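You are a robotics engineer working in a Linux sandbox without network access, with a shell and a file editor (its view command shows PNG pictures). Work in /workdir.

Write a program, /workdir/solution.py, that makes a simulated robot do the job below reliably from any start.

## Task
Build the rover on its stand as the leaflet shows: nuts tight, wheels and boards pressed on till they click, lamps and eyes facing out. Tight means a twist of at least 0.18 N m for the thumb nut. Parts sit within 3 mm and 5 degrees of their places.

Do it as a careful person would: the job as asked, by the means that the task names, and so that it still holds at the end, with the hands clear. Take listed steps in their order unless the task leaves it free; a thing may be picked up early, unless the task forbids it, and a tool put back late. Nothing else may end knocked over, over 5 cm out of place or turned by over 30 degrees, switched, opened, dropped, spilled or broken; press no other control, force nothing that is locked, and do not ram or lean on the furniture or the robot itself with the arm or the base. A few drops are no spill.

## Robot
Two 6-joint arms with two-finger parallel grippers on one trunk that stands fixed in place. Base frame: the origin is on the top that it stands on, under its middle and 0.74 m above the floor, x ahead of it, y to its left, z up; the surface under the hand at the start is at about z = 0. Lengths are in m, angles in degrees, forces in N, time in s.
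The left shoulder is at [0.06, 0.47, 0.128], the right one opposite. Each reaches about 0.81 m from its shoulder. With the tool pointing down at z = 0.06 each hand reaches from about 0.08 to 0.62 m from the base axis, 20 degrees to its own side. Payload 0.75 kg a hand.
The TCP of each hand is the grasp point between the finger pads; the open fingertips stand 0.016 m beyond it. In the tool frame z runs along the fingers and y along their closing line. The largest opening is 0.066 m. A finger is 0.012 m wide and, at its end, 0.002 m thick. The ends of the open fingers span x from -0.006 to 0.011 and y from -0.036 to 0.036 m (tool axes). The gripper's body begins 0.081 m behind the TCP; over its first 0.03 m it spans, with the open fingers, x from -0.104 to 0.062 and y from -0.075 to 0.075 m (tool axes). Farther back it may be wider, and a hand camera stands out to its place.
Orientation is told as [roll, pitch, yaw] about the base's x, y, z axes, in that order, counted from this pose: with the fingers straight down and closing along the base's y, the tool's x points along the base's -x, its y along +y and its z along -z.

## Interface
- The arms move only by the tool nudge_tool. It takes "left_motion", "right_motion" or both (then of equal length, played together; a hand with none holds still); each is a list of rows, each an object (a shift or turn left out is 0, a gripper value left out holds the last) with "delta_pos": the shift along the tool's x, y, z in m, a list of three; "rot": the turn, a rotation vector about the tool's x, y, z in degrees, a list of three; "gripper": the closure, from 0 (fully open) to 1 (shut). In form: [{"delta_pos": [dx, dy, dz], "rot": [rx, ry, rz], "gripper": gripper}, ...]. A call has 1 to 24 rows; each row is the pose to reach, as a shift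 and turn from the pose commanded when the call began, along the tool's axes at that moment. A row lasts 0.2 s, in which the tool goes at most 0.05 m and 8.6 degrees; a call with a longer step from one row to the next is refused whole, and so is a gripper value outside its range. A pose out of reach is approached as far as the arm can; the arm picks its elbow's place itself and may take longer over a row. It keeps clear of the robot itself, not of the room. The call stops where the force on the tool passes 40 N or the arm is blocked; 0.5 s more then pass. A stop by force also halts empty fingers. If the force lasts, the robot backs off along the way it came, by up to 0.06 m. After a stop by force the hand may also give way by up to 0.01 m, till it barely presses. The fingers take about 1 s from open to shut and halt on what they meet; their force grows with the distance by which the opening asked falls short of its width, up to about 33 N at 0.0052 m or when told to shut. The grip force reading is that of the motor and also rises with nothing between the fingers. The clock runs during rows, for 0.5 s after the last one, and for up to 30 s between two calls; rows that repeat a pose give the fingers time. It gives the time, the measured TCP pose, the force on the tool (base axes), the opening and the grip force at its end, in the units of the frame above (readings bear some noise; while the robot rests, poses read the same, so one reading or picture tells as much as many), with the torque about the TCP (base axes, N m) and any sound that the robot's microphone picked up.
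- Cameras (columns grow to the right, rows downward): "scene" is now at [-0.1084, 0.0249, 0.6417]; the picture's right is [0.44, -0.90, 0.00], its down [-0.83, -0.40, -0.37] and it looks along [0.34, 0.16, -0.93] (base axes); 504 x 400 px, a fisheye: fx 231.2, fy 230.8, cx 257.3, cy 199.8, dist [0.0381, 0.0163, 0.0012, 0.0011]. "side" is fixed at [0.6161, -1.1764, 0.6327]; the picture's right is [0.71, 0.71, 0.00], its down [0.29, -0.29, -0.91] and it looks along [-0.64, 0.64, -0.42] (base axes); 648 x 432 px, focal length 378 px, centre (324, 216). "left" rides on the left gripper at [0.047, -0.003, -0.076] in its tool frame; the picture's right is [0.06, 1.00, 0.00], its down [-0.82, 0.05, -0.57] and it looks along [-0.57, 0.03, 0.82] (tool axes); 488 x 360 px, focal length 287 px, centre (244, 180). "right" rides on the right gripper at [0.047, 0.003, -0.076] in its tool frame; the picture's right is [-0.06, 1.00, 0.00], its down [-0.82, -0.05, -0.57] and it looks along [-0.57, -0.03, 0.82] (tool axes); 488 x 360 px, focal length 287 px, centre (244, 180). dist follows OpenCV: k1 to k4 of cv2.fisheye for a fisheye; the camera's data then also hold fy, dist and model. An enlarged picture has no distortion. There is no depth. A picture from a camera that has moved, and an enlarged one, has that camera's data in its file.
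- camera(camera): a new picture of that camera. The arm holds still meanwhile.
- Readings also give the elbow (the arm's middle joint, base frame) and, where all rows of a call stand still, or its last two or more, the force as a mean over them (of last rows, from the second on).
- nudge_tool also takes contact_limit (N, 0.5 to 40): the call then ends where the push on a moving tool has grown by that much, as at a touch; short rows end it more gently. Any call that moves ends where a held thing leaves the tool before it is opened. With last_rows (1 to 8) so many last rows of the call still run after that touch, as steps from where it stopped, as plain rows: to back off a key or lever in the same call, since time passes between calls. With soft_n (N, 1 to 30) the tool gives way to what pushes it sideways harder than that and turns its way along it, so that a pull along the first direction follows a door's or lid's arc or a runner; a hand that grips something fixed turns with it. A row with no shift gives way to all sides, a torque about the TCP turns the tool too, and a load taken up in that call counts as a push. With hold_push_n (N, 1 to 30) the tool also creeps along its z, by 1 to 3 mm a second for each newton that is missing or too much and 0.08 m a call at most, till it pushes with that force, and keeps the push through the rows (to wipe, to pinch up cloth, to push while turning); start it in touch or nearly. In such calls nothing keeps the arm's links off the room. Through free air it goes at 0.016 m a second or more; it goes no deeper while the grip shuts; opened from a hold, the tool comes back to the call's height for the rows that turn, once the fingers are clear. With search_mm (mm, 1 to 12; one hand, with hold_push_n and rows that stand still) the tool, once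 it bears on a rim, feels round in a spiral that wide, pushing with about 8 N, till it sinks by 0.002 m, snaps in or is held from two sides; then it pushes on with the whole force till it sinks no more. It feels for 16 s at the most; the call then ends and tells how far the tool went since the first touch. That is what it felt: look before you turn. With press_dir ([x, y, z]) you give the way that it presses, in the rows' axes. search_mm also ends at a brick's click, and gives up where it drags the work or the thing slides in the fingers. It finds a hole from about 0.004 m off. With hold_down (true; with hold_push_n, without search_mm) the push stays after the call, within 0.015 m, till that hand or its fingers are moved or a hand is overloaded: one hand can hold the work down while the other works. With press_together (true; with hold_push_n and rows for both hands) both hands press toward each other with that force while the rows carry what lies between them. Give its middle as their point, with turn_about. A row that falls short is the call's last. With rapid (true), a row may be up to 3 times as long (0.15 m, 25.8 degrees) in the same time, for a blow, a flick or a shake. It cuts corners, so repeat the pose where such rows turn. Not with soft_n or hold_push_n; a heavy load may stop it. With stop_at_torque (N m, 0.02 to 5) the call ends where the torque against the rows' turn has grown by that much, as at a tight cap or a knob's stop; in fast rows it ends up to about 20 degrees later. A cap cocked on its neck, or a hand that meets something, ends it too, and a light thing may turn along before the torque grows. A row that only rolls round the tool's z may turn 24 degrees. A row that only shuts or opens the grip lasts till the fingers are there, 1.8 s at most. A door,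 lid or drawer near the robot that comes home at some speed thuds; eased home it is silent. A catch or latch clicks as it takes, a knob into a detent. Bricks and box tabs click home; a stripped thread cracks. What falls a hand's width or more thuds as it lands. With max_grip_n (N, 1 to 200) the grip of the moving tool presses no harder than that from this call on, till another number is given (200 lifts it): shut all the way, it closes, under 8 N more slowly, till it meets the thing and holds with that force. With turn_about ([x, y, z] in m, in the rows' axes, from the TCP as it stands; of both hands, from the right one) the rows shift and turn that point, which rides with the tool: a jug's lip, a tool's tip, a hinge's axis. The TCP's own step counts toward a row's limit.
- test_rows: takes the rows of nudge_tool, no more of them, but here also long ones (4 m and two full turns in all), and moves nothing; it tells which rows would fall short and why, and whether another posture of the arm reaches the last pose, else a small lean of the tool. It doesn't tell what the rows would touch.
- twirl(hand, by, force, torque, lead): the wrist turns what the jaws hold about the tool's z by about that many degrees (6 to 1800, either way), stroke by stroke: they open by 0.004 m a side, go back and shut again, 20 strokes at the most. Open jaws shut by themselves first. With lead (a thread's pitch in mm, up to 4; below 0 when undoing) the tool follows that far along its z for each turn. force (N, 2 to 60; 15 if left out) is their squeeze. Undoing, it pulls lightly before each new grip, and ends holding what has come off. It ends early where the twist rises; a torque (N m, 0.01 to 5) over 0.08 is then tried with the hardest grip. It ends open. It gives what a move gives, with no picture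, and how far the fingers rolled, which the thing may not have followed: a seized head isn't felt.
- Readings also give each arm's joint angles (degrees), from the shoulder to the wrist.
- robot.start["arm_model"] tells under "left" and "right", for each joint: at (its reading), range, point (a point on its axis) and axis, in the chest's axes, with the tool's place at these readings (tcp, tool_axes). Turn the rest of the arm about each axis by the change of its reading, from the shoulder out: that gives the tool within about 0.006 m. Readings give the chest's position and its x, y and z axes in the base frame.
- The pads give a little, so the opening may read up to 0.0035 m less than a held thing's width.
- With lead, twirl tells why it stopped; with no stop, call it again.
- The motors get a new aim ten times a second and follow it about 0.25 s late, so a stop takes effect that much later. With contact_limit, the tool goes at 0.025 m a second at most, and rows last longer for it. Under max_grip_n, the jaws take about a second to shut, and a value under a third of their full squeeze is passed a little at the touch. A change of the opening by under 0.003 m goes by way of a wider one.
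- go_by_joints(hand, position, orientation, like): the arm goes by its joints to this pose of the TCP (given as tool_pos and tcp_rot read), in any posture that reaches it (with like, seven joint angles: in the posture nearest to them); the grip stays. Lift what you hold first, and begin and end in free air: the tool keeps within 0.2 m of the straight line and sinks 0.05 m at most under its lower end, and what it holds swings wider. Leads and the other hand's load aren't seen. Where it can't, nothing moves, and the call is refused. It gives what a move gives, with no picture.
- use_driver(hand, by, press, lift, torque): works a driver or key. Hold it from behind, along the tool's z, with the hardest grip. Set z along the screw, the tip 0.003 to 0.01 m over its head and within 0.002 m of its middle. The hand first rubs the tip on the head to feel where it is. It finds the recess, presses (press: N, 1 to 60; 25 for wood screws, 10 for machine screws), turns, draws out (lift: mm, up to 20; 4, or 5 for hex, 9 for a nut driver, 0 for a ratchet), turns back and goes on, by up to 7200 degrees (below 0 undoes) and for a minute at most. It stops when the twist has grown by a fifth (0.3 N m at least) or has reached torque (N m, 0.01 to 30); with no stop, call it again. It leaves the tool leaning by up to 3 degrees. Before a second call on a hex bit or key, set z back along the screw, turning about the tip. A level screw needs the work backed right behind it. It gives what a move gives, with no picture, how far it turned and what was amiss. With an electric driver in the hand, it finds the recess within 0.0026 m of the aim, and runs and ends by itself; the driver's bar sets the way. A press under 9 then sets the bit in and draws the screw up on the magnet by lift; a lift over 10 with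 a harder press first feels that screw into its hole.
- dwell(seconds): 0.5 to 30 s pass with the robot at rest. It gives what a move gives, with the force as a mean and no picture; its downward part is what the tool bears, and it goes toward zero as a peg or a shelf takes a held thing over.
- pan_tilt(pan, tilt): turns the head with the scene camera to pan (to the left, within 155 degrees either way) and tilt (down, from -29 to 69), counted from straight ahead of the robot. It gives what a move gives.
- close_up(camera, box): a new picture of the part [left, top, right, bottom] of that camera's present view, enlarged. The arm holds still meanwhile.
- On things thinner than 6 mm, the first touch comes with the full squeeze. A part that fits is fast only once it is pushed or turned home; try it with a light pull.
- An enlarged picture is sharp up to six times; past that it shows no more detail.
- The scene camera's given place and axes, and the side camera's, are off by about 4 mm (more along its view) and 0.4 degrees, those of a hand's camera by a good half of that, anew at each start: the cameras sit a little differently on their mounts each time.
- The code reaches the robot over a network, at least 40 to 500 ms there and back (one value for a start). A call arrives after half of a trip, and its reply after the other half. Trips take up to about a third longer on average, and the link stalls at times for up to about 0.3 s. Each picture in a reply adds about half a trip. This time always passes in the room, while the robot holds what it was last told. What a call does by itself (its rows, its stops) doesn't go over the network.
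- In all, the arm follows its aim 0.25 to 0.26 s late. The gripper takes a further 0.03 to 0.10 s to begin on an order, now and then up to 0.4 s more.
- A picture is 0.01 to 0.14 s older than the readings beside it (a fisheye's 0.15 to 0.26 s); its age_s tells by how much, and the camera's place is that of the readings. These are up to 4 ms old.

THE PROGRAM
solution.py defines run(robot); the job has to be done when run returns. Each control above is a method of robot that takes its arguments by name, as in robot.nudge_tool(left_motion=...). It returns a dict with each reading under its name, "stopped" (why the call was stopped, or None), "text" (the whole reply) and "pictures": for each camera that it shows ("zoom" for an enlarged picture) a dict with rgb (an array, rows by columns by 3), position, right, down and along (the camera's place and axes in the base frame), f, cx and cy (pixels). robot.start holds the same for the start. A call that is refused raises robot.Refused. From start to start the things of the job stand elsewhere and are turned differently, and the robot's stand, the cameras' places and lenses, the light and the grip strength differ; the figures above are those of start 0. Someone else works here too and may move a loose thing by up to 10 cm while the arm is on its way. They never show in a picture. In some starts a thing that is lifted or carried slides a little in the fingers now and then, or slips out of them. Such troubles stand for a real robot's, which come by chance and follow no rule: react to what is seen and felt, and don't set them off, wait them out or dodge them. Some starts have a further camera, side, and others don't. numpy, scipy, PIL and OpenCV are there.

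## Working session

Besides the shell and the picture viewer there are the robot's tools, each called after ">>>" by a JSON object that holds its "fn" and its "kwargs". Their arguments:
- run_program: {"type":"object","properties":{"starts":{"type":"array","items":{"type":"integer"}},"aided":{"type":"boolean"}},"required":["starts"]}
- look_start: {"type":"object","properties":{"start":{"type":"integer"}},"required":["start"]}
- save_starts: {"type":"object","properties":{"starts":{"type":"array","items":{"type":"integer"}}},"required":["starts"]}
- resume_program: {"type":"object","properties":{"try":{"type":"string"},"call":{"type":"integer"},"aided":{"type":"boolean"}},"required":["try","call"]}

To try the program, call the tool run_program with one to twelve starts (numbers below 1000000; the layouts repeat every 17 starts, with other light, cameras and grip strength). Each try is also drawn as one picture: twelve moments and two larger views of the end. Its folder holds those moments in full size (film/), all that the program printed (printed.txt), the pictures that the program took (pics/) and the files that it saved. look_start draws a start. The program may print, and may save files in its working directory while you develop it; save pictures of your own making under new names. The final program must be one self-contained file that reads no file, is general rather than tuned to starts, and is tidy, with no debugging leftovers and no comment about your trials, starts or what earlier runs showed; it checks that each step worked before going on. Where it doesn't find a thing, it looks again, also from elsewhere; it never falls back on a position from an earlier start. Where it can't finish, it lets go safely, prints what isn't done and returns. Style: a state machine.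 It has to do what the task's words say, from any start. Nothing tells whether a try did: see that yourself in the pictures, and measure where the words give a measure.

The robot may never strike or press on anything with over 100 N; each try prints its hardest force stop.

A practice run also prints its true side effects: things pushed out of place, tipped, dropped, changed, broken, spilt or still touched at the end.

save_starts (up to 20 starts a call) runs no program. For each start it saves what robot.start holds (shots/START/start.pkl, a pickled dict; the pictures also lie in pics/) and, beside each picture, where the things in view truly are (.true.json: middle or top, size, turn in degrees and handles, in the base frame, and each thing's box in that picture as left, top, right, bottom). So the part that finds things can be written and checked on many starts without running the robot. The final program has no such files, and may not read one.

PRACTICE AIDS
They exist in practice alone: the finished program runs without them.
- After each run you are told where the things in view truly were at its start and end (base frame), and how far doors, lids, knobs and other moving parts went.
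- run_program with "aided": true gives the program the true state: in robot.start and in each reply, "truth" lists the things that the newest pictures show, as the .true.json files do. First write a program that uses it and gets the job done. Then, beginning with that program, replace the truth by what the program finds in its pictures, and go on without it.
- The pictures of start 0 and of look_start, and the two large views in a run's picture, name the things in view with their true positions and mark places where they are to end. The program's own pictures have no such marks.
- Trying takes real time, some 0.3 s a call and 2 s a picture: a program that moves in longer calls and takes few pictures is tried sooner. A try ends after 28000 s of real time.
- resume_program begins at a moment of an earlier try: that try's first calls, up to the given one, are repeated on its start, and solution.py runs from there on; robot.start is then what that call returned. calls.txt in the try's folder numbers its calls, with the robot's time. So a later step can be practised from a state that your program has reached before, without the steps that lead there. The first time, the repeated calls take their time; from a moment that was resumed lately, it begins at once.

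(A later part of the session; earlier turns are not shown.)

```bash
cd /workdir; cat src/i_job.py
```

```text
# ---------------------------------------------------------------- the job

class SiteLost(Trouble):
    """The hand's camera does not show the tray or the stand where it was."""


class PartLost(Trouble):
    """The part is not where it was."""


class Job:
    """The state machine. Each state does one thing, checks it, and names the next state."""

    MOST_SETBACKS = 9  # for one step
    NUT_OPENING = 34.0
    NUT_RISE = 6.2  # how high a nut rests on the start of its thread, whose pitch is 1 mm
    NUT_TORQUE = 0.29  # N m

    def __init__(self, robot):
        self.link = Link(robot)
        self.arms = [Arm(self.link, 'left'), Arm(self.link, 'right')]
        self.bench = Bench(self.link, self.arms)
        self.todo, self.reviewed = list(LEAFLET), False
        self.arm, self.plan, self.origin, self.held = self.arms[1], None, None, None
        self.trouble, self.setbacks, self.failed = None, 0, []
        self.lost, self.searches, self.slides = False, 0, 0
        self.clicked, self.went_home, self.open_latches, self.turned = False, False, 0, 0.0
        self.state = 'survey'

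    def run(self):
        while self.state:
            try:
                self.state = getattr(self, self.state)()
            except (Trouble, np.linalg.LinAlgError, cv2.error) as trouble:
                print(f'Setback ({self.state}, {self.todo[0].part if self.todo else "rover"}): {trouble}')
                self.trouble, self.setbacks = trouble, self.setbacks + 1
                self.lost = self.lost or isinstance(trouble, PartLost)
                if self.setbacks > self.MOST_SETBACKS + 6:
                    self.state = 'report'
                elif self.state != 'survey':
                    self.state = 'retreat'

    # States: finding the way

    def survey(self):
        """Clear the head's view, and find the trays and the stand."""
        self.link.call('pan_tilt', pan=(0, 15, -15)[self.setbacks % 3], tilt=68)
        for arm in self.arms:
            arm.reset_aim()
            arm.travel(shift(x=-15 * (self.setbacks % 3)) @ arm.home, 150, Arm.OPEN)
            if not self.bench.locate_camera(arm):
                raise Trouble('the fingers are not seen')
        if not self.bench.survey():
            raise Trouble('the kit is not found')
        self.setbacks = 0
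        return 'choose'

    def choose(self):
        """Pick the arm and the grip for the next part."""
        self.plan = None
        if self.setbacks > self.MOST_SETBACKS or (self.reviewed and not self.todo):
            return 'finish'
        if not self.todo:
            return 'review'
        if self.lost:
            return 'search'
        bench, step, plan = self.bench, self.todo[0], None
        if self.arm is self.nearest_arm():
            plan = Planner(bench, step, [self.arm], self.failed).direct()
        if not plan:
            self.park()
            plan = Planner(bench, step, self.arms, self.failed).plan()
        if not plan:
            self.failed = []
            raise PartLost('no grip reaches it')
        self.arm = plan.arm
        if self.unknown_sites():
            return 'acquaint'
        self.plan, self.part.local = plan, self.part.local @ plan.like
        return 'approach'

    def acquaint(self):
        """Let an arm learn where its hand truly is over a tray or the stand."""
        arm, site = self.arm, self.unknown_sites()[0]
        arm.work_at(site)
        if site is self.bench.stand:
            for height in max(125, self.bench.top(site) + 50), self.bench.top(site) + 20:
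                poses = [site.pose @ shift(x, 0, height) for x in (-25, 0, 25)]
                self.go(self.first_free(poses, poses[-1]))
                self.look()
        else:
            self.go(shift(150, np.sign(site.pose[1, 3]) * 235, 140))
            self.look()
        arm.known.add(site)
        cramped = site is self.bench.stand and self.bench.is_cramped()
        return 'make_room' if cramped and self.slides < 2 and self.bench.can_go_back() else 'choose'

    def make_room(self):
        """Slide a stand that was pushed against the mast back to its place, by its block."""
        arm, stand = self.arm, self.bench.stand
        self.slides += 1
        holds = [stand.pose @ shift(x, 0, 18) @ turn(y=tilt) for tilt, x in product((0, 20), (10, 30))]
        hold = self.first_free(holds, holds[-1])
        self.go(shift(z=30) @ hold, Arm.OPEN)
        self.look()
        arm.move(hold, 4)
        arm.settle(hold, 1.2, 1.5, tries=3)
        arm.grip(0, max_grip_n=200)
        if abs(arm.opening - STAND_BLOCK) > 4:
            raise SiteLost('the stand is not between the fingers')
        held = inv(arm.hand.pose) @ stand.pose
        goal = self.bench.first_place @ inv(held)
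        arm.move(goal, 3, free=False, contact_limit=28)
        trail = np.clip((goal - arm.hand.pose)[:2, 3], -30, 30)
        arm.move(shift(*trail) @ goal, 3, free=False, contact_limit=28)
        arm.relax()
        stand.pose = twist(untwist(arm.hand.pose @ held) * FLAT)
        arm.grip(Arm.OPEN)
        self.back_off()
        self.park()
        self.bench.refind(stand)
        return 'choose'

    # States: moving a part

    def approach(self):
        """Bring the open hand over the part, and see that it is there."""
        part = self.part
        self.arm.work_at(self.bench.site_of(part))
        self.go(part.pose @ self.plan.hold @ shift(z=42), Arm.OPEN)
        if self.bench.locate_part(self.look(part), part, UNMOVED if self.is_engaged() else RESTING) < 0.4:
            raise PartLost('it is not where it was')
        return 'take'

    def take(self):
        """Close the fingers on the part, see how it sits in them, and lift it."""
        arm, part, plan = self.arm, self.part, self.plan
        rise = shift(z=min(carry(inv(plan.hold), part.shape.box())[:, 2].max(), 20) + 5)
        arm.move(part.pose @ plan.hold @ rise, opening=self.widest_opening())
        self.bench.locate_part(self.look(), part, UNMOVED)
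        goal = part.pose @ plan.hold
        arm.settle(goal @ rise, 1.2, 4)
        arm.move(goal, 4)
        for _ in range(2):
            arm.settle(goal, 1.2, 1.0, tries=3)
            if (inv(goal) @ arm.hand.pose)[2, 3] > 3.5:
                raise PartLost('the fingers meet something')
        arm.grip(0, max_grip_n=200)
        if not self.grips():
            raise PartLost(f'the fingers closed to {arm.opening:.1f} mm')
        self.origin, engaged = part.pose, self.is_engaged()
        views = self.look(part)
        slip = untwist(inv(arm.hand.pose) @ part.pose @ plan.hold)
        part.pose = arm.hand.pose @ twist(slip * [1, 0, 1, 0, 1, 0]) @ inv(plan.hold)
        arm.pads.local = shift(z=3)
        part.attach(arm.pads)
        self.bench.locate_part(views, part, GRIPPED)
        self.held = arm.pads.local
        if engaged:
            return plan.step.finish
        self.turned = 0.0
        arm.move(shift(z=16) @ arm.hand.pose, 3)
        return 'bring'

    def bring(self):
        """Carry the part to where both it and its seat are in sight, with a look before going down."""
        self.arm.work_at(self.bench.site_of(self.base))
        aside = shift(-25, 30) if self.part.shape.size > LARGE else shift()
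        goal = shift(z=30 if self.is_sideways() else 18) @ self.hand_at(self.plan.step.entry + 5) @ aside
        above = self.bench.top(self.arm.site) + self.bench.hang(self.arm, goal) - goal[2, 3]
        if above > 0:
            self.go(shift(z=above + 10) @ goal)
            self.look()
        self.go(goal)
        self.check_hold()
        return 'insert'

    def insert(self):
        """Feel the part into its lead-in. A part that is only set down may rest on whatever is there."""
        entry = self.plan.step.entry
        for attempt in range(5 if self.is_final() else 1):
            self.arm.move(self.hand_at(entry + 5), 6)
            self.check_hold()
            if self.arm.settle(self.hand_at(entry + 2), 0.7, 2, self.way()) > 3 and self.is_final():
                raise Trouble('something is in the way')
            for radius in 0, 1.8 + 0.5 * attempt:
                self.push(max(entry - 5.5, -0.4), radius)
                if self.clicked or self.short() < entry - 2.5:
                    return self.plan.step.finish
        if self.is_final():
            raise Trouble('it does not go in')
        return 'release'

    def lower(self):
        """Set the part all the way down, bit by bit; where it sticks, lift it a little and line it up again."""
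        for radius in 0, 0.8, 1.5:
            if self.short() < 1.2:
                break
            if radius:
                self.arm.settle(self.hand_at(min(self.short() + 3, self.plan.step.entry - 1.5)), 0.5, 1, self.way(), 3)
            for short in np.linspace(self.short(), -2, 2 + int(self.short() / 14))[1:]:
                self.push(short, radius)
                if self.short() > short + 5:
                    break
        if self.short() > 12:
            raise Trouble('it sticks')
        return 'release'

    def press(self):
        """Press the part on, ever harder, till it clicks; with no click, try it with a light pull."""
        for beyond, radius in product(self.plan.step.presses, (0, 1.2)):
            if not self.clicked:
                self.push(-beyond, radius)
        if not self.clicked:
            self.push(5)
            if self.short() > 2.5 and 'pop' not in self.link.sounds:
                raise Trouble('it does not click')
            self.push(-1)
        return 'release'

    def squeeze(self):
        """Press a part again that may have popped off its latch."""
        for beyond, radius in (self.plan.step.presses[0], 0), (1.5 * self.plan.step.presses[0], 1.2):
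            if 'snap' not in self.link.sounds:
                self.push(-beyond, radius)
        return 'release'

    def release(self):
        """Open the fingers and draw them clear."""
        rest = dot((self.seat() @ self.plan.hold - self.arm.hand.pose)[:3, 3], self.way())
        self.went_home = self.plan.step.finish != 'lower' or max(rest, self.short()) < 2
        self.let_go(self.plan.width + Planner.LEAVING_GAP)
        self.back_off()
        return 'inspect'

    def inspect(self):
        """See that the part stayed in its place."""
        part, step = self.part, self.todo[0]
        part.pose = self.seat()
        views = self.study(self.seat() @ self.plan.hold @ shift(z=42))
        if self.bench.locate_part(views, part, SEATED if self.went_home else PERCHED) < 0.33:
            raise PartLost('it is not in its place')
        if self.bench.label(part, views) < 0:
            raise PartLost('it lies the wrong way up')
        if not self.is_final():
            self.setbacks += 1
            return 'choose'
        if not self.bench.is_home(step):
            raise Trouble('it sits askew')
        if step.finish != 'lower':
            part.pose = self.seat()
        self.tick_off()
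        return 'choose'

    # States: a nut

    def screw(self):
        """Run the nut most of the way down with wide, light strokes."""
        arm = self.arm
        if not self.turned:
            self.push(self.NUT_RISE - 3)
        self.let_go(self.NUT_OPENING)
        middle = float(np.clip(arm.wrist(arm.joints), -80, 80))
        self.straddle(middle, TCP_TO_HAND[0, 3], 10)
        first, last = arm.farthest_roll(90), arm.farthest_roll(-90)
        while self.turned + first - last < 360 * (self.NUT_RISE - 0.6):
            arm.roll(first, self.NUT_OPENING)
            arm.roll(last, 0, max_grip_n=10)
            self.count_turn(first - last)
            if arm.twist() > 0.1:
                break
            self.straddle(middle, TCP_TO_HAND[0, 3], 10)
        return 'tighten'

    def tighten(self):
        """Turn the nut from flat to flat with a hard grip till the wrist feels enough torque."""
        arm = self.arm
        middle = float(np.clip(arm.wrist(arm.posture(self.seat() @ self.plan.hold)), -148, 148))
        for _ in range(20):
            self.straddle(middle, 0.8, 5.5)
            arm.roll(middle + 22.5, self.NUT_OPENING)
            arm.grip(0, max_grip_n=200)
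            for wrist in middle + np.arange(17.5, -23, -5):
                arm.roll(wrist, 0)
                self.count_turn(5)
                if arm.twist() > self.NUT_TORQUE:
                    print(f'The {self.part.name} is tight at {arm.twist():.2f} N m.')
                    return 'release'
            arm.relax()
        raise PartLost('it does not get tight')

    # States: setbacks and the end

    def retreat(self):
        """Get clear after a trouble. If the site may have moved, look at it from the head."""
        arm, trouble = self.arm, self.trouble
        arm.reset_aim()
        if self.plan:
            self.failed.append(self.plan)
        if self.is_carrying() and not self.grips():
            self.part.attach(self.bench.site_near(self.part.middle))
            self.part.pose = shift(z=TRAY_FLOOR - self.part.corners[:, 2].min()) @ self.part.pose
            self.lost = True
        elif self.is_carrying() and self.bench.is_entered(self.plan.step):
            self.let_go(self.plan.width + Planner.LEAVING_GAP)
        if not self.is_carrying():
            self.plan = None
            arm.grip(min(Arm.OPEN, arm.opening + 6))
            self.back_off()
        elif norm((self.seat() - self.part.pose)[:3, 3]) < self.plan.step.entry + 2:
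            arm.move(self.hand_at(self.plan.step.entry + 5), 3)
        if isinstance(trouble, (SiteLost, Stopped)) and arm.site:
            self.park()
            self.bench.refind(arm.site)
        if not self.is_carrying():
            return 'choose'
        self.lost = False
        if self.is_final() and (not isinstance(trouble, SiteLost) or self.setbacks > 2):
            self.plan = replace(self.plan, step=Planner(self.bench, self.todo[0]).setting_down(self.origin))
        return 'bring' if self.setbacks <= self.MOST_SETBACKS + 2 else 'finish'

    def search(self):
        """Look for a lost part from the head, nearby at first and then all over the bench.
        A hand then looks at the likeliest places, and where the part was last."""
        bench, part, last = self.bench, self.part, self.part.pose
        self.park()
        self.searches += 1
        if self.searches % 2:
            centre, radius, views = np.r_[part.middle[:2], 10], 130, bench.overview([part.middle])[0]
        else:
            centre, radius, views = np.r_[160, 0, 10], 480, bench.overview()[0]
        places = [pose for _, pose in bench.candidates(part, views, centre, radius, 2, last)[:3]]
        tried = [(0.45, last)]
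        try:
            for place in *places, last:
                if tried[-1][0] < 0.62:
                    tried.append((self.look_near(place, last), part.pose))
        finally:
            share, part.pose = max(tried, key=itemgetter(0))
            part.attach(bench.site_near(part.middle))
        if share <= 0.45:
            raise PartLost('it is not found')
        self.lost, self.searches = False, 0
        return 'choose'

    def review(self):
        """Look the deck over from two sides. A part that is not seen in its place is done again."""
        bench = self.bench
        self.arm.work_at(bench.stand)
        self.reviewed = True
        views = self.study(self.vantage(bench.named['green board']))
        fit = Fit(views, bench.parts, bench.scene, {bench.stand: FLAT * 0.1}, (4,))
        for step in LEAFLET:
            share, seen = fit.match([bench.named[step.part]])
            if bench.named[step.base].rides_on(bench.named['deck']) and seen > 40 and share < 0.25:
                self.todo.append(step)
        return 'choose'

    def finish(self):
        """Set down what the hand still holds, and park it."""
        if self.is_carrying():
            with suppress(Stopped):
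                self.arm.move(shift(z=-self.part.corners[:, 2].min()) @ self.arm.hand.pose, 4, contact_limit=8)
            self.let_go(self.plan.width + Planner.LEAVING_GAP)
            self.back_off()
        self.park()
        return 'report'

    def report(self):
        if self.todo:
            print('Not done:', ', '.join(step.part for step in self.todo))
        else:
            print('The rover is built.')

    # What the states ask

    @property
    def part(self):
        return self.bench.named[self.todo[0].part]

    @property
    def base(self):
        return self.bench.named[self.plan.step.base]

    def seat(self):
        return self.bench.seat(self.plan.step)

    def way(self):
        return self.bench.way(self.plan.step)

    def short(self):
        return self.bench.short(self.plan.step)

    def hand_at(self, short):
        """Where the hand is when the part in it is this far from home."""
        return shift(*-short * self.way()) @ self.seat() @ inv(self.part.pose) @ self.arm.hand.pose

    def is_final(self):
        return self.plan.step is self.todo[0]

    def is_engaged(self):
        """Whether the part is on its latch or thread, from which it must not be pulled."""
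        return self.todo[0].finish != 'lower' and self.bench.is_entered(self.todo[0])

    def is_sideways(self):
        return self.way()[2] > -0.5

    def is_carrying(self):
        return bool(self.todo) and self.part.rides_on(self.arm.hand)

    def grips(self):
        """Whether the fingers stand as far apart as the part is wide, less what the pads give."""
        return abs(self.arm.opening + 1.2 - self.plan.width) < 3

    def unlatched(self):
        """How many latches are open, going by the clicks and pops."""
        sounds = self.link.sounds
        return self.open_latches + (self.todo[0].finish == 'press') + sounds.count('pop') - sounds.count('snap')

    def nearest_arm(self):
        return min(self.arms, key=lambda arm: arm.distance(self.part.pose))

    def unknown_sites(self):
        return [site for site in (self.bench.site_of(self.part), self.bench.stand) if site not in self.arm.known]

    def widest_opening(self):
        """How far the fingers may open round the part."""
        hand = self.part.pose @ self.plan.hold
        openings = np.minimum(Arm.OPEN, self.plan.width + np.linspace(Planner.TAKING_GAP, Planner.LEAVING_GAP, 4))
        return next((opening for opening in openings if self.bench.room(self.arm, hand, opening, self.part) > 2),
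                    openings[-1])

    def vantage(self, part):
        """A pose from which the hand sees a part from above."""
        above = shift(*part.middle[:2], max(part.corners[:, 2].max() + 40, self.bench.top(self.arm.site) + 15))
        return self.first_free([above @ turn(z=angle) @ shift(x=-back * part.shape.size)
                                for angle, back in product((0, 45, -45, 90, -90, 135, -135), (0.25, 0.1))], above)

    def first_free(self, poses, otherwise):
        """The first of the poses to which the open hand can go."""
        arm = self.arm
        return next((pose for pose in map(arm.leaned, poses) if arm.reaches(pose)
                     and self.bench.room(arm, pose, Arm.OPEN) > 4 and arm.clears_body(pose)), otherwise)

    # What the states do

    def park(self):
        if not self.arm.is_parked():
            self.go(self.arm.home)
            self.arm.reset_aim()

    def go(self, goal, opening=None):
        arm = self.arm
        if norm((goal - arm.hand.pose)[:2, 3]) < 6 and norm(untwist(inv(goal) @ arm.hand.pose)[3:]) < 5:
            arm.move(arm.leaned(goal), opening=opening)
        else:
            arm.travel(goal, self.bench.travel_height(arm, goal), opening)

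    def look(self, part=None, touching=False):
        """Take pictures from the hand, and correct from them where it is. While the hand is
        touching, the rover may rock, and a push from the side may slide the stand.
        After setbacks, a poor view has to do, unless the head has missed the site too."""
        bench = self.bench
        views = bench.views(self.arm, part)
        if touching and (self.is_sideways() or self.plan.step.finish == 'screw'):
            bench.locate(views, bench.group(bench.stand), bench.stand, FLAT * 1.5, slide=10)
        enough = 0.25 if touching or (self.setbacks > 1 and self.arm.site not in bench.missing) else 0.5
        if bench.locate_hand(self.arm, views, self.part if self.todo else None) < enough:
            raise SiteLost('the hand does not see what it should')
        return views

    def study(self, pose):
        """Look from a pose and from beside it, which tells heights too."""
        raised = shift(z=max(0, self.bench.top(self.arm.site) + 10 - pose[2, 3])) @ pose
        sides = sorted((raised @ shift(y=y) for y in (45, -45)), key=lambda side: -min(self.arm.span(side), 170))
        views = []
        for place in pose, self.first_free(sides, shift(z=20) @ raised):
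            self.go(place, Arm.OPEN)
            views += [view.fixed() for view in self.look(self.part if self.todo else None)]
        return views

    def look_near(self, place, last):
        """Look how the lost part, last seen at `last`, may lie near a place.
        Gives the share of its edges that are met."""
        bench, part = self.bench, self.part
        part.pose = place
        if self.arm is not self.nearest_arm():
            self.park()
            self.arm = self.nearest_arm()
        self.arm.work_at(bench.site_near(part.middle))
        part.attach(self.arm.site)
        views = self.study(self.vantage(part))
        part.pose = bench.candidates(part, views, part.middle, 25, part.shape.size / 50, last)[0][1]
        return bench.locate_part(views, part, LEANING)

    def check_hold(self, touching=False):
        """Measure how the part sits in the fingers."""
        part, pads = self.part, self.arm.pads
        if not self.grips():
            raise PartLost('it has left the fingers')
        pads.local = self.held
        share = self.bench.locate_part(self.look(part, touching), part, CARRIED if self.is_final() else CARRIED[:1])
        if np.abs(untwist(inv(self.held) @ pads.local)).max() > 1.4:
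            self.held = pads.local
        if share < 0.25 and self.is_final():
            raise Trouble('it is not seen in the fingers')

    def push(self, short, radius=0.0):
        """Aim the part this far short of home and see where it got to. With a radius, it first
        circles under a light load."""
        arm, heard = self.arm, len(self.link.sounds)
        if radius:
            arm.wiggle(self.hand_at(max(short, self.short() - 3)), self.way(), radius)
        arm.move(self.hand_at(short), np.clip(abs(self.short() - short) / 8, 1.5, 4), free=False)
        arm.relax()
        self.check_hold(touching=True)
        self.clicked = 'snap' in self.link.sounds[heard:] and self.short() < 3.5

    def let_go(self, opening):
        self.arm.relax()
        self.part.attach(self.base)
        self.arm.grip(min(Arm.OPEN, opening))

    def back_off(self):
        try:
            self.arm.move(self.arm.leaned(self.arm.hand.pose @ shift(z=25)), 4)
        except Stopped:
            self.arm.reset_aim()

    def straddle(self, wrist, ahead, height):
        """Set the open fingertips round the nut, at a height over the deck, its axis `ahead` of their middle."""
        arm = self.arm
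        arm.roll(wrist, self.NUT_OPENING)
        self.look(touching=True)
        goal = shift(*self.seat()[:3, 3]) @ turn(z=heading(arm.hand.pose)) @ shift(-ahead, 0, height)
        if norm((goal - arm.hand.pose)[:3, 3]) > 1.2:
            arm.settle(goal, 0.8, 0.7, tries=8)
            arm.relax()

    def count_turn(self, angle):
        if not self.grips():
            raise PartLost('it is not on its post')
        self.turned += angle
        self.part.pose = self.seat() @ shift(z=max(0, self.NUT_RISE - self.turned / 360))

    def tick_off(self):
        """Close a step. While a latch has popped, the wheels or the boards are pressed again, up and down the stack."""
        sounds, unlatched, step = self.link.sounds, self.unlatched(), self.todo.pop(0)
        if sounds:
            print(f'Heard at the {step.part}: {", ".join(sounds)}.')
        self.setbacks, self.failed = 0, []
        self.open_latches = max(0, unlatched) if 'pop' in sounds or step.finish == 'squeeze' else 0
        sounds.clear()
        if not self.open_latches:
            self.todo = [other for other in self.todo if other.finish != 'squeeze']
        elif step.finish != 'squeeze':
            pressed = [other for other in LEAFLET if other.finish == 'press' and other not in self.todo]
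            pressed = [other for other in pressed if other.way[2] == pressed[-1].way[2]]
            self.todo[:0] = [replace(other, finish='squeeze') for other in pressed + pressed[-2::-1]]
        elif not self.todo or self.todo[0].finish != 'squeeze':
            print('A latch popped and was not heard to close again.')
            self.open_latches = 0


def run(robot):
    Job(robot).run()
```

View /workdir/tmp/a.png

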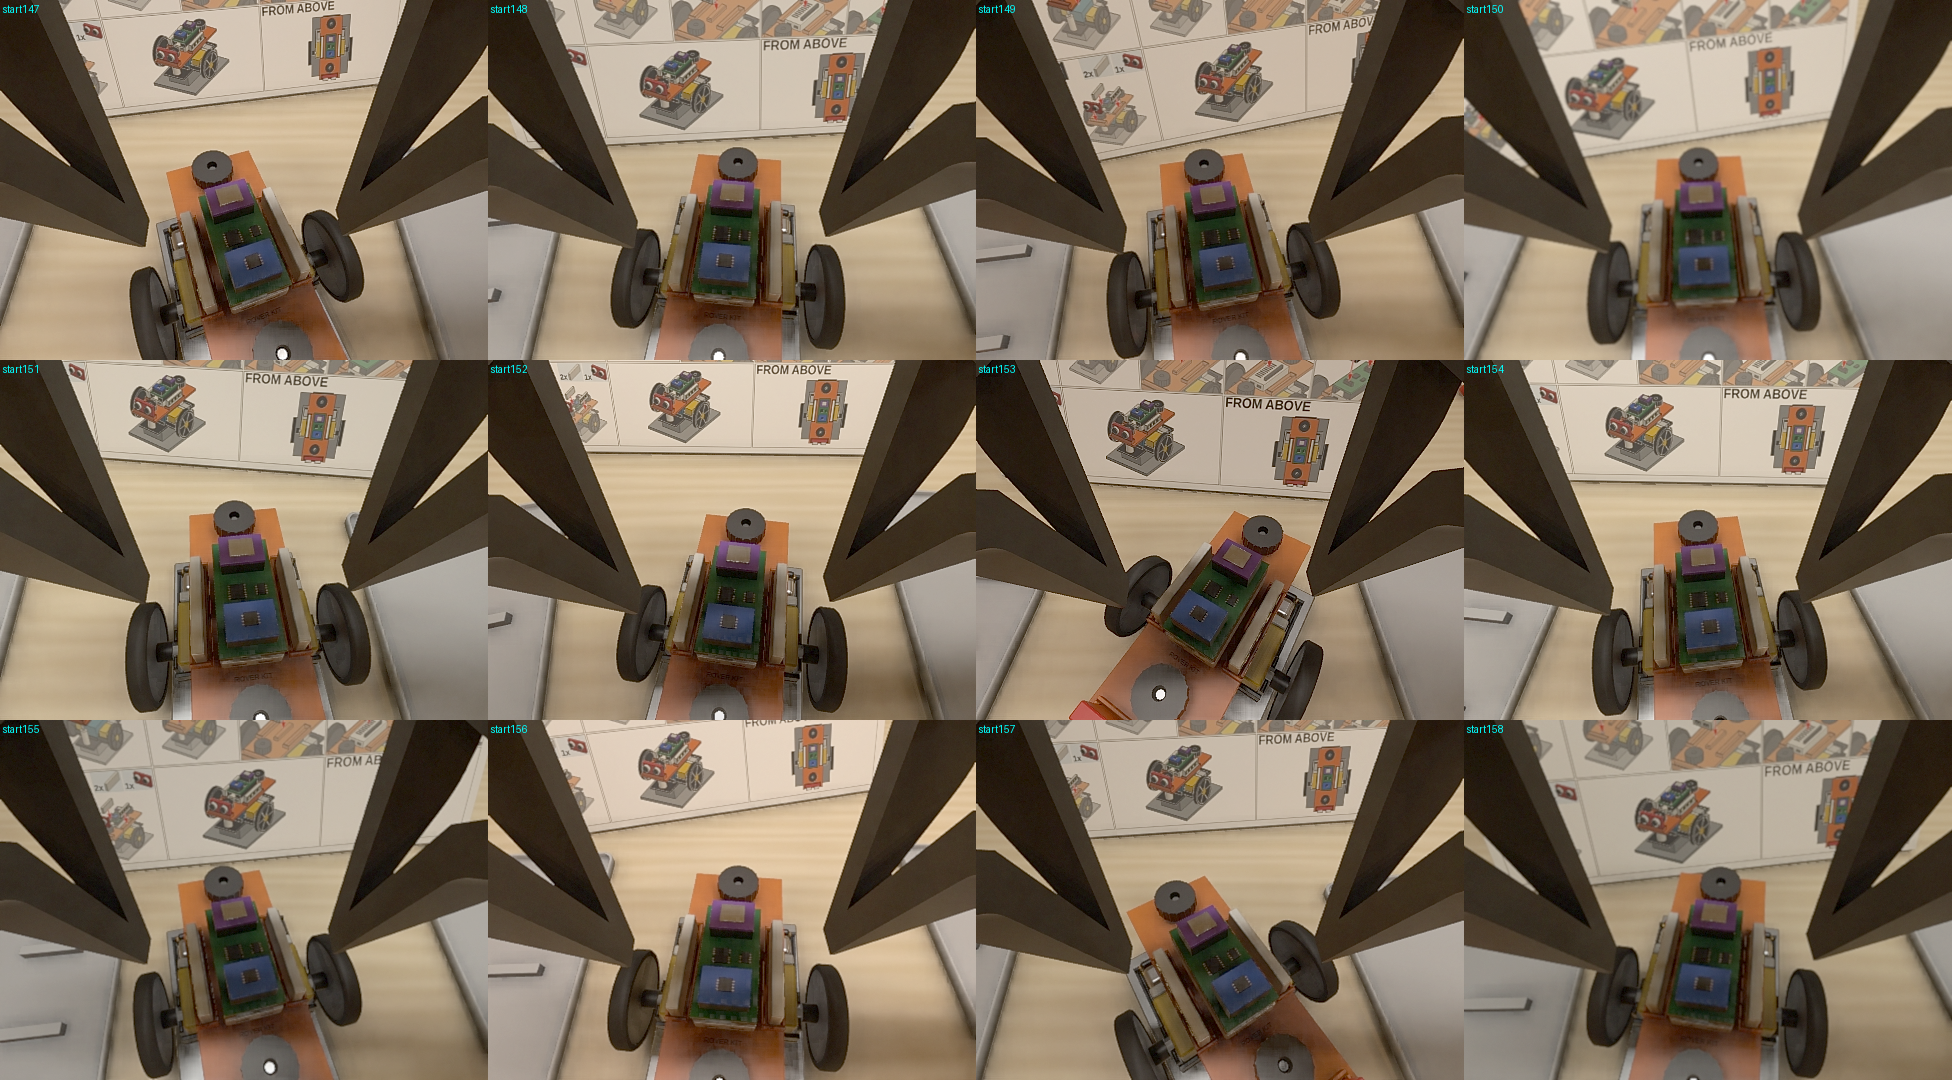

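View /workdir/tmp/b.png

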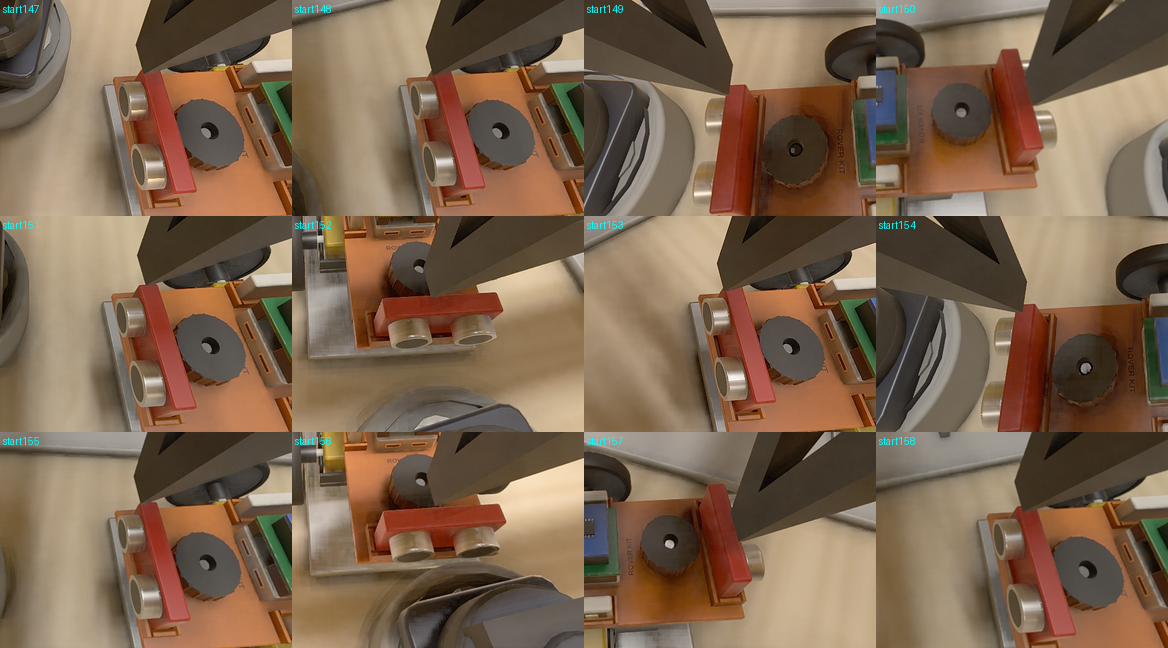

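```bash
cd /workdir; cat src/g_leaflet.py; cat runs/046_start154/printed.txt; grep -h "Heard at the \(purple\|green\|blue\|computer\)" runs/04[056]_start*/printed.txt runs/034_start*/printed.txt | sort | uniq -c | sort -rn
```

```text
# ---------------------------------------------------------------- the leaflet

@dataclass
class Grip:
    """A way to hold a part: the pads meet it at `point`, `width` apart, with the hand turned
    by `yaw`, leaning sideways by `bank`, and the fingertips `depth` beyond the point. Grips of low `cost` are
    preferred; `back_cost` is added when the hand is turned half round, so that its camera sees the other side."""

    point: tuple
    yaw: float
    width: float
    depth: float
    cost: float = 0.0
    back_cost: float = 0.0
    bank: float = 0.0


@dataclass(eq=False)
class Step:
    """`part` goes to `seat` on `base`, along `way` in the base's axes. It first meets its
    lead-in `entry` before it is home; `finish` names the state that takes it from there."""

    part: str
    base: str
    seat: np.ndarray
    entry: float
    grips: tuple
    finish: str = 'lower'
    likes: tuple = (np.eye(4),)  # turns that leave the part as it is
    way: tuple = (0, 0, -1)
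    presses: tuple = (5, 9, 13)  # how far beyond home the hand aims, which sets the force

    @property
    def is_round(self):
        return len(self.likes) > 2


EIGHTHS = tuple(turn(z=angle) for angle in range(0, 360, 45))
SPACER_LIKES = EIGHTHS + tuple(pivot(SPACER.middle, (180, 0, 0)) @ like for like in EIGHTHS)
WHEEL_LIKES = tuple(turn(y=angle) for angle in range(0, 360, 30))
MOTOR_GRIPS = (Grip((-1, 0, 16), 0, 18.8, 4.5), Grip((-0.15, 0, 14), 90, 63.5, 4.5, 6))
WHEEL_GRIPS = tuple(Grip((0, 0, 0), 90, 59.6, 9, bank=bank) for bank in (0, 15, -15, 30, -30))
SPACER_GRIPS = tuple(Grip((0, 0, 20), yaw, 15.9, 7) for yaw in (0, 45, 90, 135))
BATTERY_GRIPS = (Grip((0, 0, 20), 90, 57.4, 5), Grip((0, 0, 26), 0, 33.6, 2.5, 3))
NUT_GRIPS = (Grip((-0.8, 0, 10), 0, 25.2, 4),)
COMPUTER_GRIPS = (Grip((0, 0, 8), 0, 29.6, 2.5), Grip((0, 0, 6), 90, 59.6, 3.5, 3))
GREEN_BOARD_GRIPS = (Grip((0, 0, 5), 0, 29.6, 3), Grip((0, 0, 6), 90, 60, 3, 3))
SMALL_BOARD_GRIPS = (Grip((0, 0, 6), 0, 21.7, 3.5), Grip((0, 0, 6), 90, 15.7, 3.5, 3))
BAR_GRIPS = (Grip((-1.5, 0, 13), 0, 51.6, 4, back_cost=1.5), Grip((0, 0, 13), 90, 6.3, 4, 3))
FINDER_GRIPS = (Grip((0, 0, 14), 0, 43.8, 5), Grip((-3.5, 12, 18), 90, 15, 3, 3))

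LEAFLET = (
    Step('chassis', 'stand', shift(z=31), 8, (Grip((-8, 0, 12), 0, 41, 6),)),
    Step('right motor', 'chassis', shift(9, -30, 3), 15.2, MOTOR_GRIPS),
    Step('left motor', 'chassis', shift(9, 30, 3), 15.2, MOTOR_GRIPS),
    Step('right wheel', 'right motor', shift(-21, -27, 11.2), 7.3, WHEEL_GRIPS, 'press',
         WHEEL_LIKES, (0, 1, 0), (1.5, 3, 4.5)),
    Step('left wheel', 'left motor', shift(-21, 27, 11.2) @ turn(z=180), 7.3, WHEEL_GRIPS, 'press',
         WHEEL_LIKES, (0, -1, 0), (1.5, 3, 4.5)),
    Step('rear spacer', 'chassis', shift(54, 0, 3), 48, SPACER_GRIPS, likes=SPACER_LIKES),
    Step('front spacer', 'chassis', shift(-54, 0, 3), 48, SPACER_GRIPS, likes=SPACER_LIKES),
    Step('battery', 'chassis', shift(z=3), 15.2, BATTERY_GRIPS, likes=EIGHTHS[::4]),
    Step('deck', 'chassis', shift(z=37.6), 13.5, (Grip((-5, 0, 4), 0, 59.8, 5),)),
    Step('rear nut', 'chassis', shift(54, 0, 40.6), 11, NUT_GRIPS, 'screw', EIGHTHS),
    Step('front nut', 'chassis', shift(-54, 0, 40.6), 11, NUT_GRIPS, 'screw', EIGHTHS),
    Step('computer', 'deck', shift(z=3.4), 5.4, COMPUTER_GRIPS, 'press'),
    Step('green board', 'computer', shift(-0.3, 0, 11), 4.3, GREEN_BOARD_GRIPS, 'press'),
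    Step('purple board', 'green board', shift(18.3, 0, 9.8), 4.9, SMALL_BOARD_GRIPS, 'press', presses=(1.5, 4, 8)),
    Step('blue board', 'green board', shift(-17.7, 0, 9.8), 4.9, SMALL_BOARD_GRIPS, 'press', presses=(1.5, 4, 8)),
    Step('left light bar', 'deck', shift(0, 24.3, 3) @ turn(z=-90), 4.6, BAR_GRIPS),
    Step('right light bar', 'deck', shift(0, -24.3, 3) @ turn(z=90), 4.6, BAR_GRIPS),
    Step('range finder', 'deck', shift(-76, 0, 3), 6.7, FINDER_GRIPS),
)
Heard at the right wheel: snap.
Heard at the left wheel: snap.
The rear nut is tight at 0.31 N m.
The front nut is tight at 0.30 N m.
Heard at the computer: snap.
Heard at the green board: snap, pop.
Heard at the computer: snap.
Heard at the purple board: snap, pop, pop, snap.
Heard at the green board: snap, pop.
Heard at the computer: snap, pop.
A latch popped and was not heard to close again.
Heard at the blue board: snap.
The rover is built.
     73 Heard at the computer: snap.
     46 Heard at the blue board: snap.
     34 Heard at the green board: snap.
     32 Heard at the purple board: snap.
     19 Heard at the green board: snap, pop.
      8 Heard at the purple board: snap, pop, pop, snap.
      5 Heard at the purple board: snap, pop.
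      2 Heard at the computer: snap, pop.
      1 Heard at the purple board: snap, pop, pop.
```

```bash
cd /workdir
for d in runs/034_start* runs/04[056]_start*; do echo -n "$(basename $d): "; grep -h "Heard at the \(purple\|green\|blue\|computer\)\|A latch" $d/printed.txt | sed 's/Heard at the //; s/ board//; s/snap/S/g; s/pop\b/P/g; s/, //g' | tr '\n' ' '; echo; done; ls runs/046_start154; grep -n "snap\|pop" runs/046_start154/calls.txt | head -30; tail -3 runs/046_start154/calls.txt
```

```text
034_start112: computer: S. green: SP. computer: S. purple: SP. computer: S. blue: S. 
034_start113: computer: S. green: S. purple: SP. computer: S. blue: S. 
034_start114: computer: S. green: SP. computer: S. purple: S. blue: S. 
034_start115: computer: S. green: S. purple: S. blue: S. 
034_start116: computer: S. green: SP. computer: S. purple: S. blue: S. 
034_start117: computer: S. green: S. purple: S. blue: S. 
034_start118: computer: S. green: S. purple: S. blue: S. 
034_start119: computer: S. green: SP. computer: S. purple: S. blue: S. 
034_start120: computer: S. green: S. purple: SPPS. green: S. blue: S. 
034_start121: computer: S. green: SP. computer: S. purple: S. blue: S. 
034_start122: computer: S. green: S. purple: S. blue: S. 
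034_start123: 
040_start124: computer: S. green: S. purple: S. blue: S. 
040_start125: computer: S. green: SP. computer: S. purple: S. blue: S. 
040_start126: computer: S. green: SP. computer: S. purple: S. blue: S. computer: S. 
040_start127: computer: S. green: S. purple: SP. computer: S. blue: S. 
040_start128: computer: S. green: S. purple: S. blue: S. 
040_start129: computer: S. green: S. purple: S. blue: S. 
040_start130: computer: S. green: SP. computer: S. purple: S. blue: S. 
040_start131: computer: S. green: S. purple: S. blue: S. 
040_start132: computer: S. green: S. purple: SPPS. green: S. blue: S. 
040_start133: computer: S. green: SP. computer: S. purple: S. blue: S. 
040_start134: 
040_start135: computer: S. green: S. purple: S. blue: S. 
045_start134: computer: S. green: SP. computer: S. purple: SPPS. computer: SP. computer: S. blue: S. 
045_start136: computer: S. green: SP. computer: S. purple: S. blue: S. 
045_start137: computer: S. green: S. purple: S. blue: S. 
045_start138: computer: S. green: SP. computer: S. purple: SPPS. green: S. blue: S. 
045_start139: computer: S. green: S. purple: SPPS. computer: S. blue: S. 
045_start140: computer: S. green: SP. computer: S. purple: SP. computer: S. blue: S. 
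045_start141: computer: S. green: S. purple: S. blue: S. 
045_start142: computer: S. green: SP. computer: S. purple: SPPS. green: S. blue: S. 
045_start143: computer: S. green: S. purple: SP. computer: S. blue: S. 
045_start144: computer: S. green: S. purple: S. blue: S. 
045_start145: computer: S. green: S. purple: SPPS. green: S. blue: S. 
045_start146: computer: S. green: S. purple: S. blue: S. 
046_start147: computer: S. green: SP. computer: S. purple: S. blue: S. 
046_start148: computer: S. green: S. purple: S. blue: S. 
046_start149: computer: S. green: S. purple: S. blue: S. 
046_start150: computer: S. green: SP. computer: S. purple: S. blue: S. 
046_start151: computer: S. green: S. purple: S. blue: S. 
046_start152: computer: S. green: S. purple: SPP. computer: S. green: SP. computer: S. blue: S. 
046_start153: computer: S. green: S. purple: S. blue: S. 
046_start154: computer: S. green: SP. computer: S. purple: SPPS. green: SP. computer: SP. A latch popped and was not heard to close again. blue: S. 
046_start155: computer: S. green: S. purple: S. blue: S. 
046_start156: computer: S. green: S. purple: S. blue: S. 
046_start157: computer: S. green: S. purple: S. blue: S. 
046_start158: computer: S. green: S. purple: S. blue: S. 
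calls.txt
film
film.png
pics
printed.txt
solution.py
1383 1733.0 s camera
1384 1738.1 s nudge_tool
1385 1739.1 s go_by_joints
```

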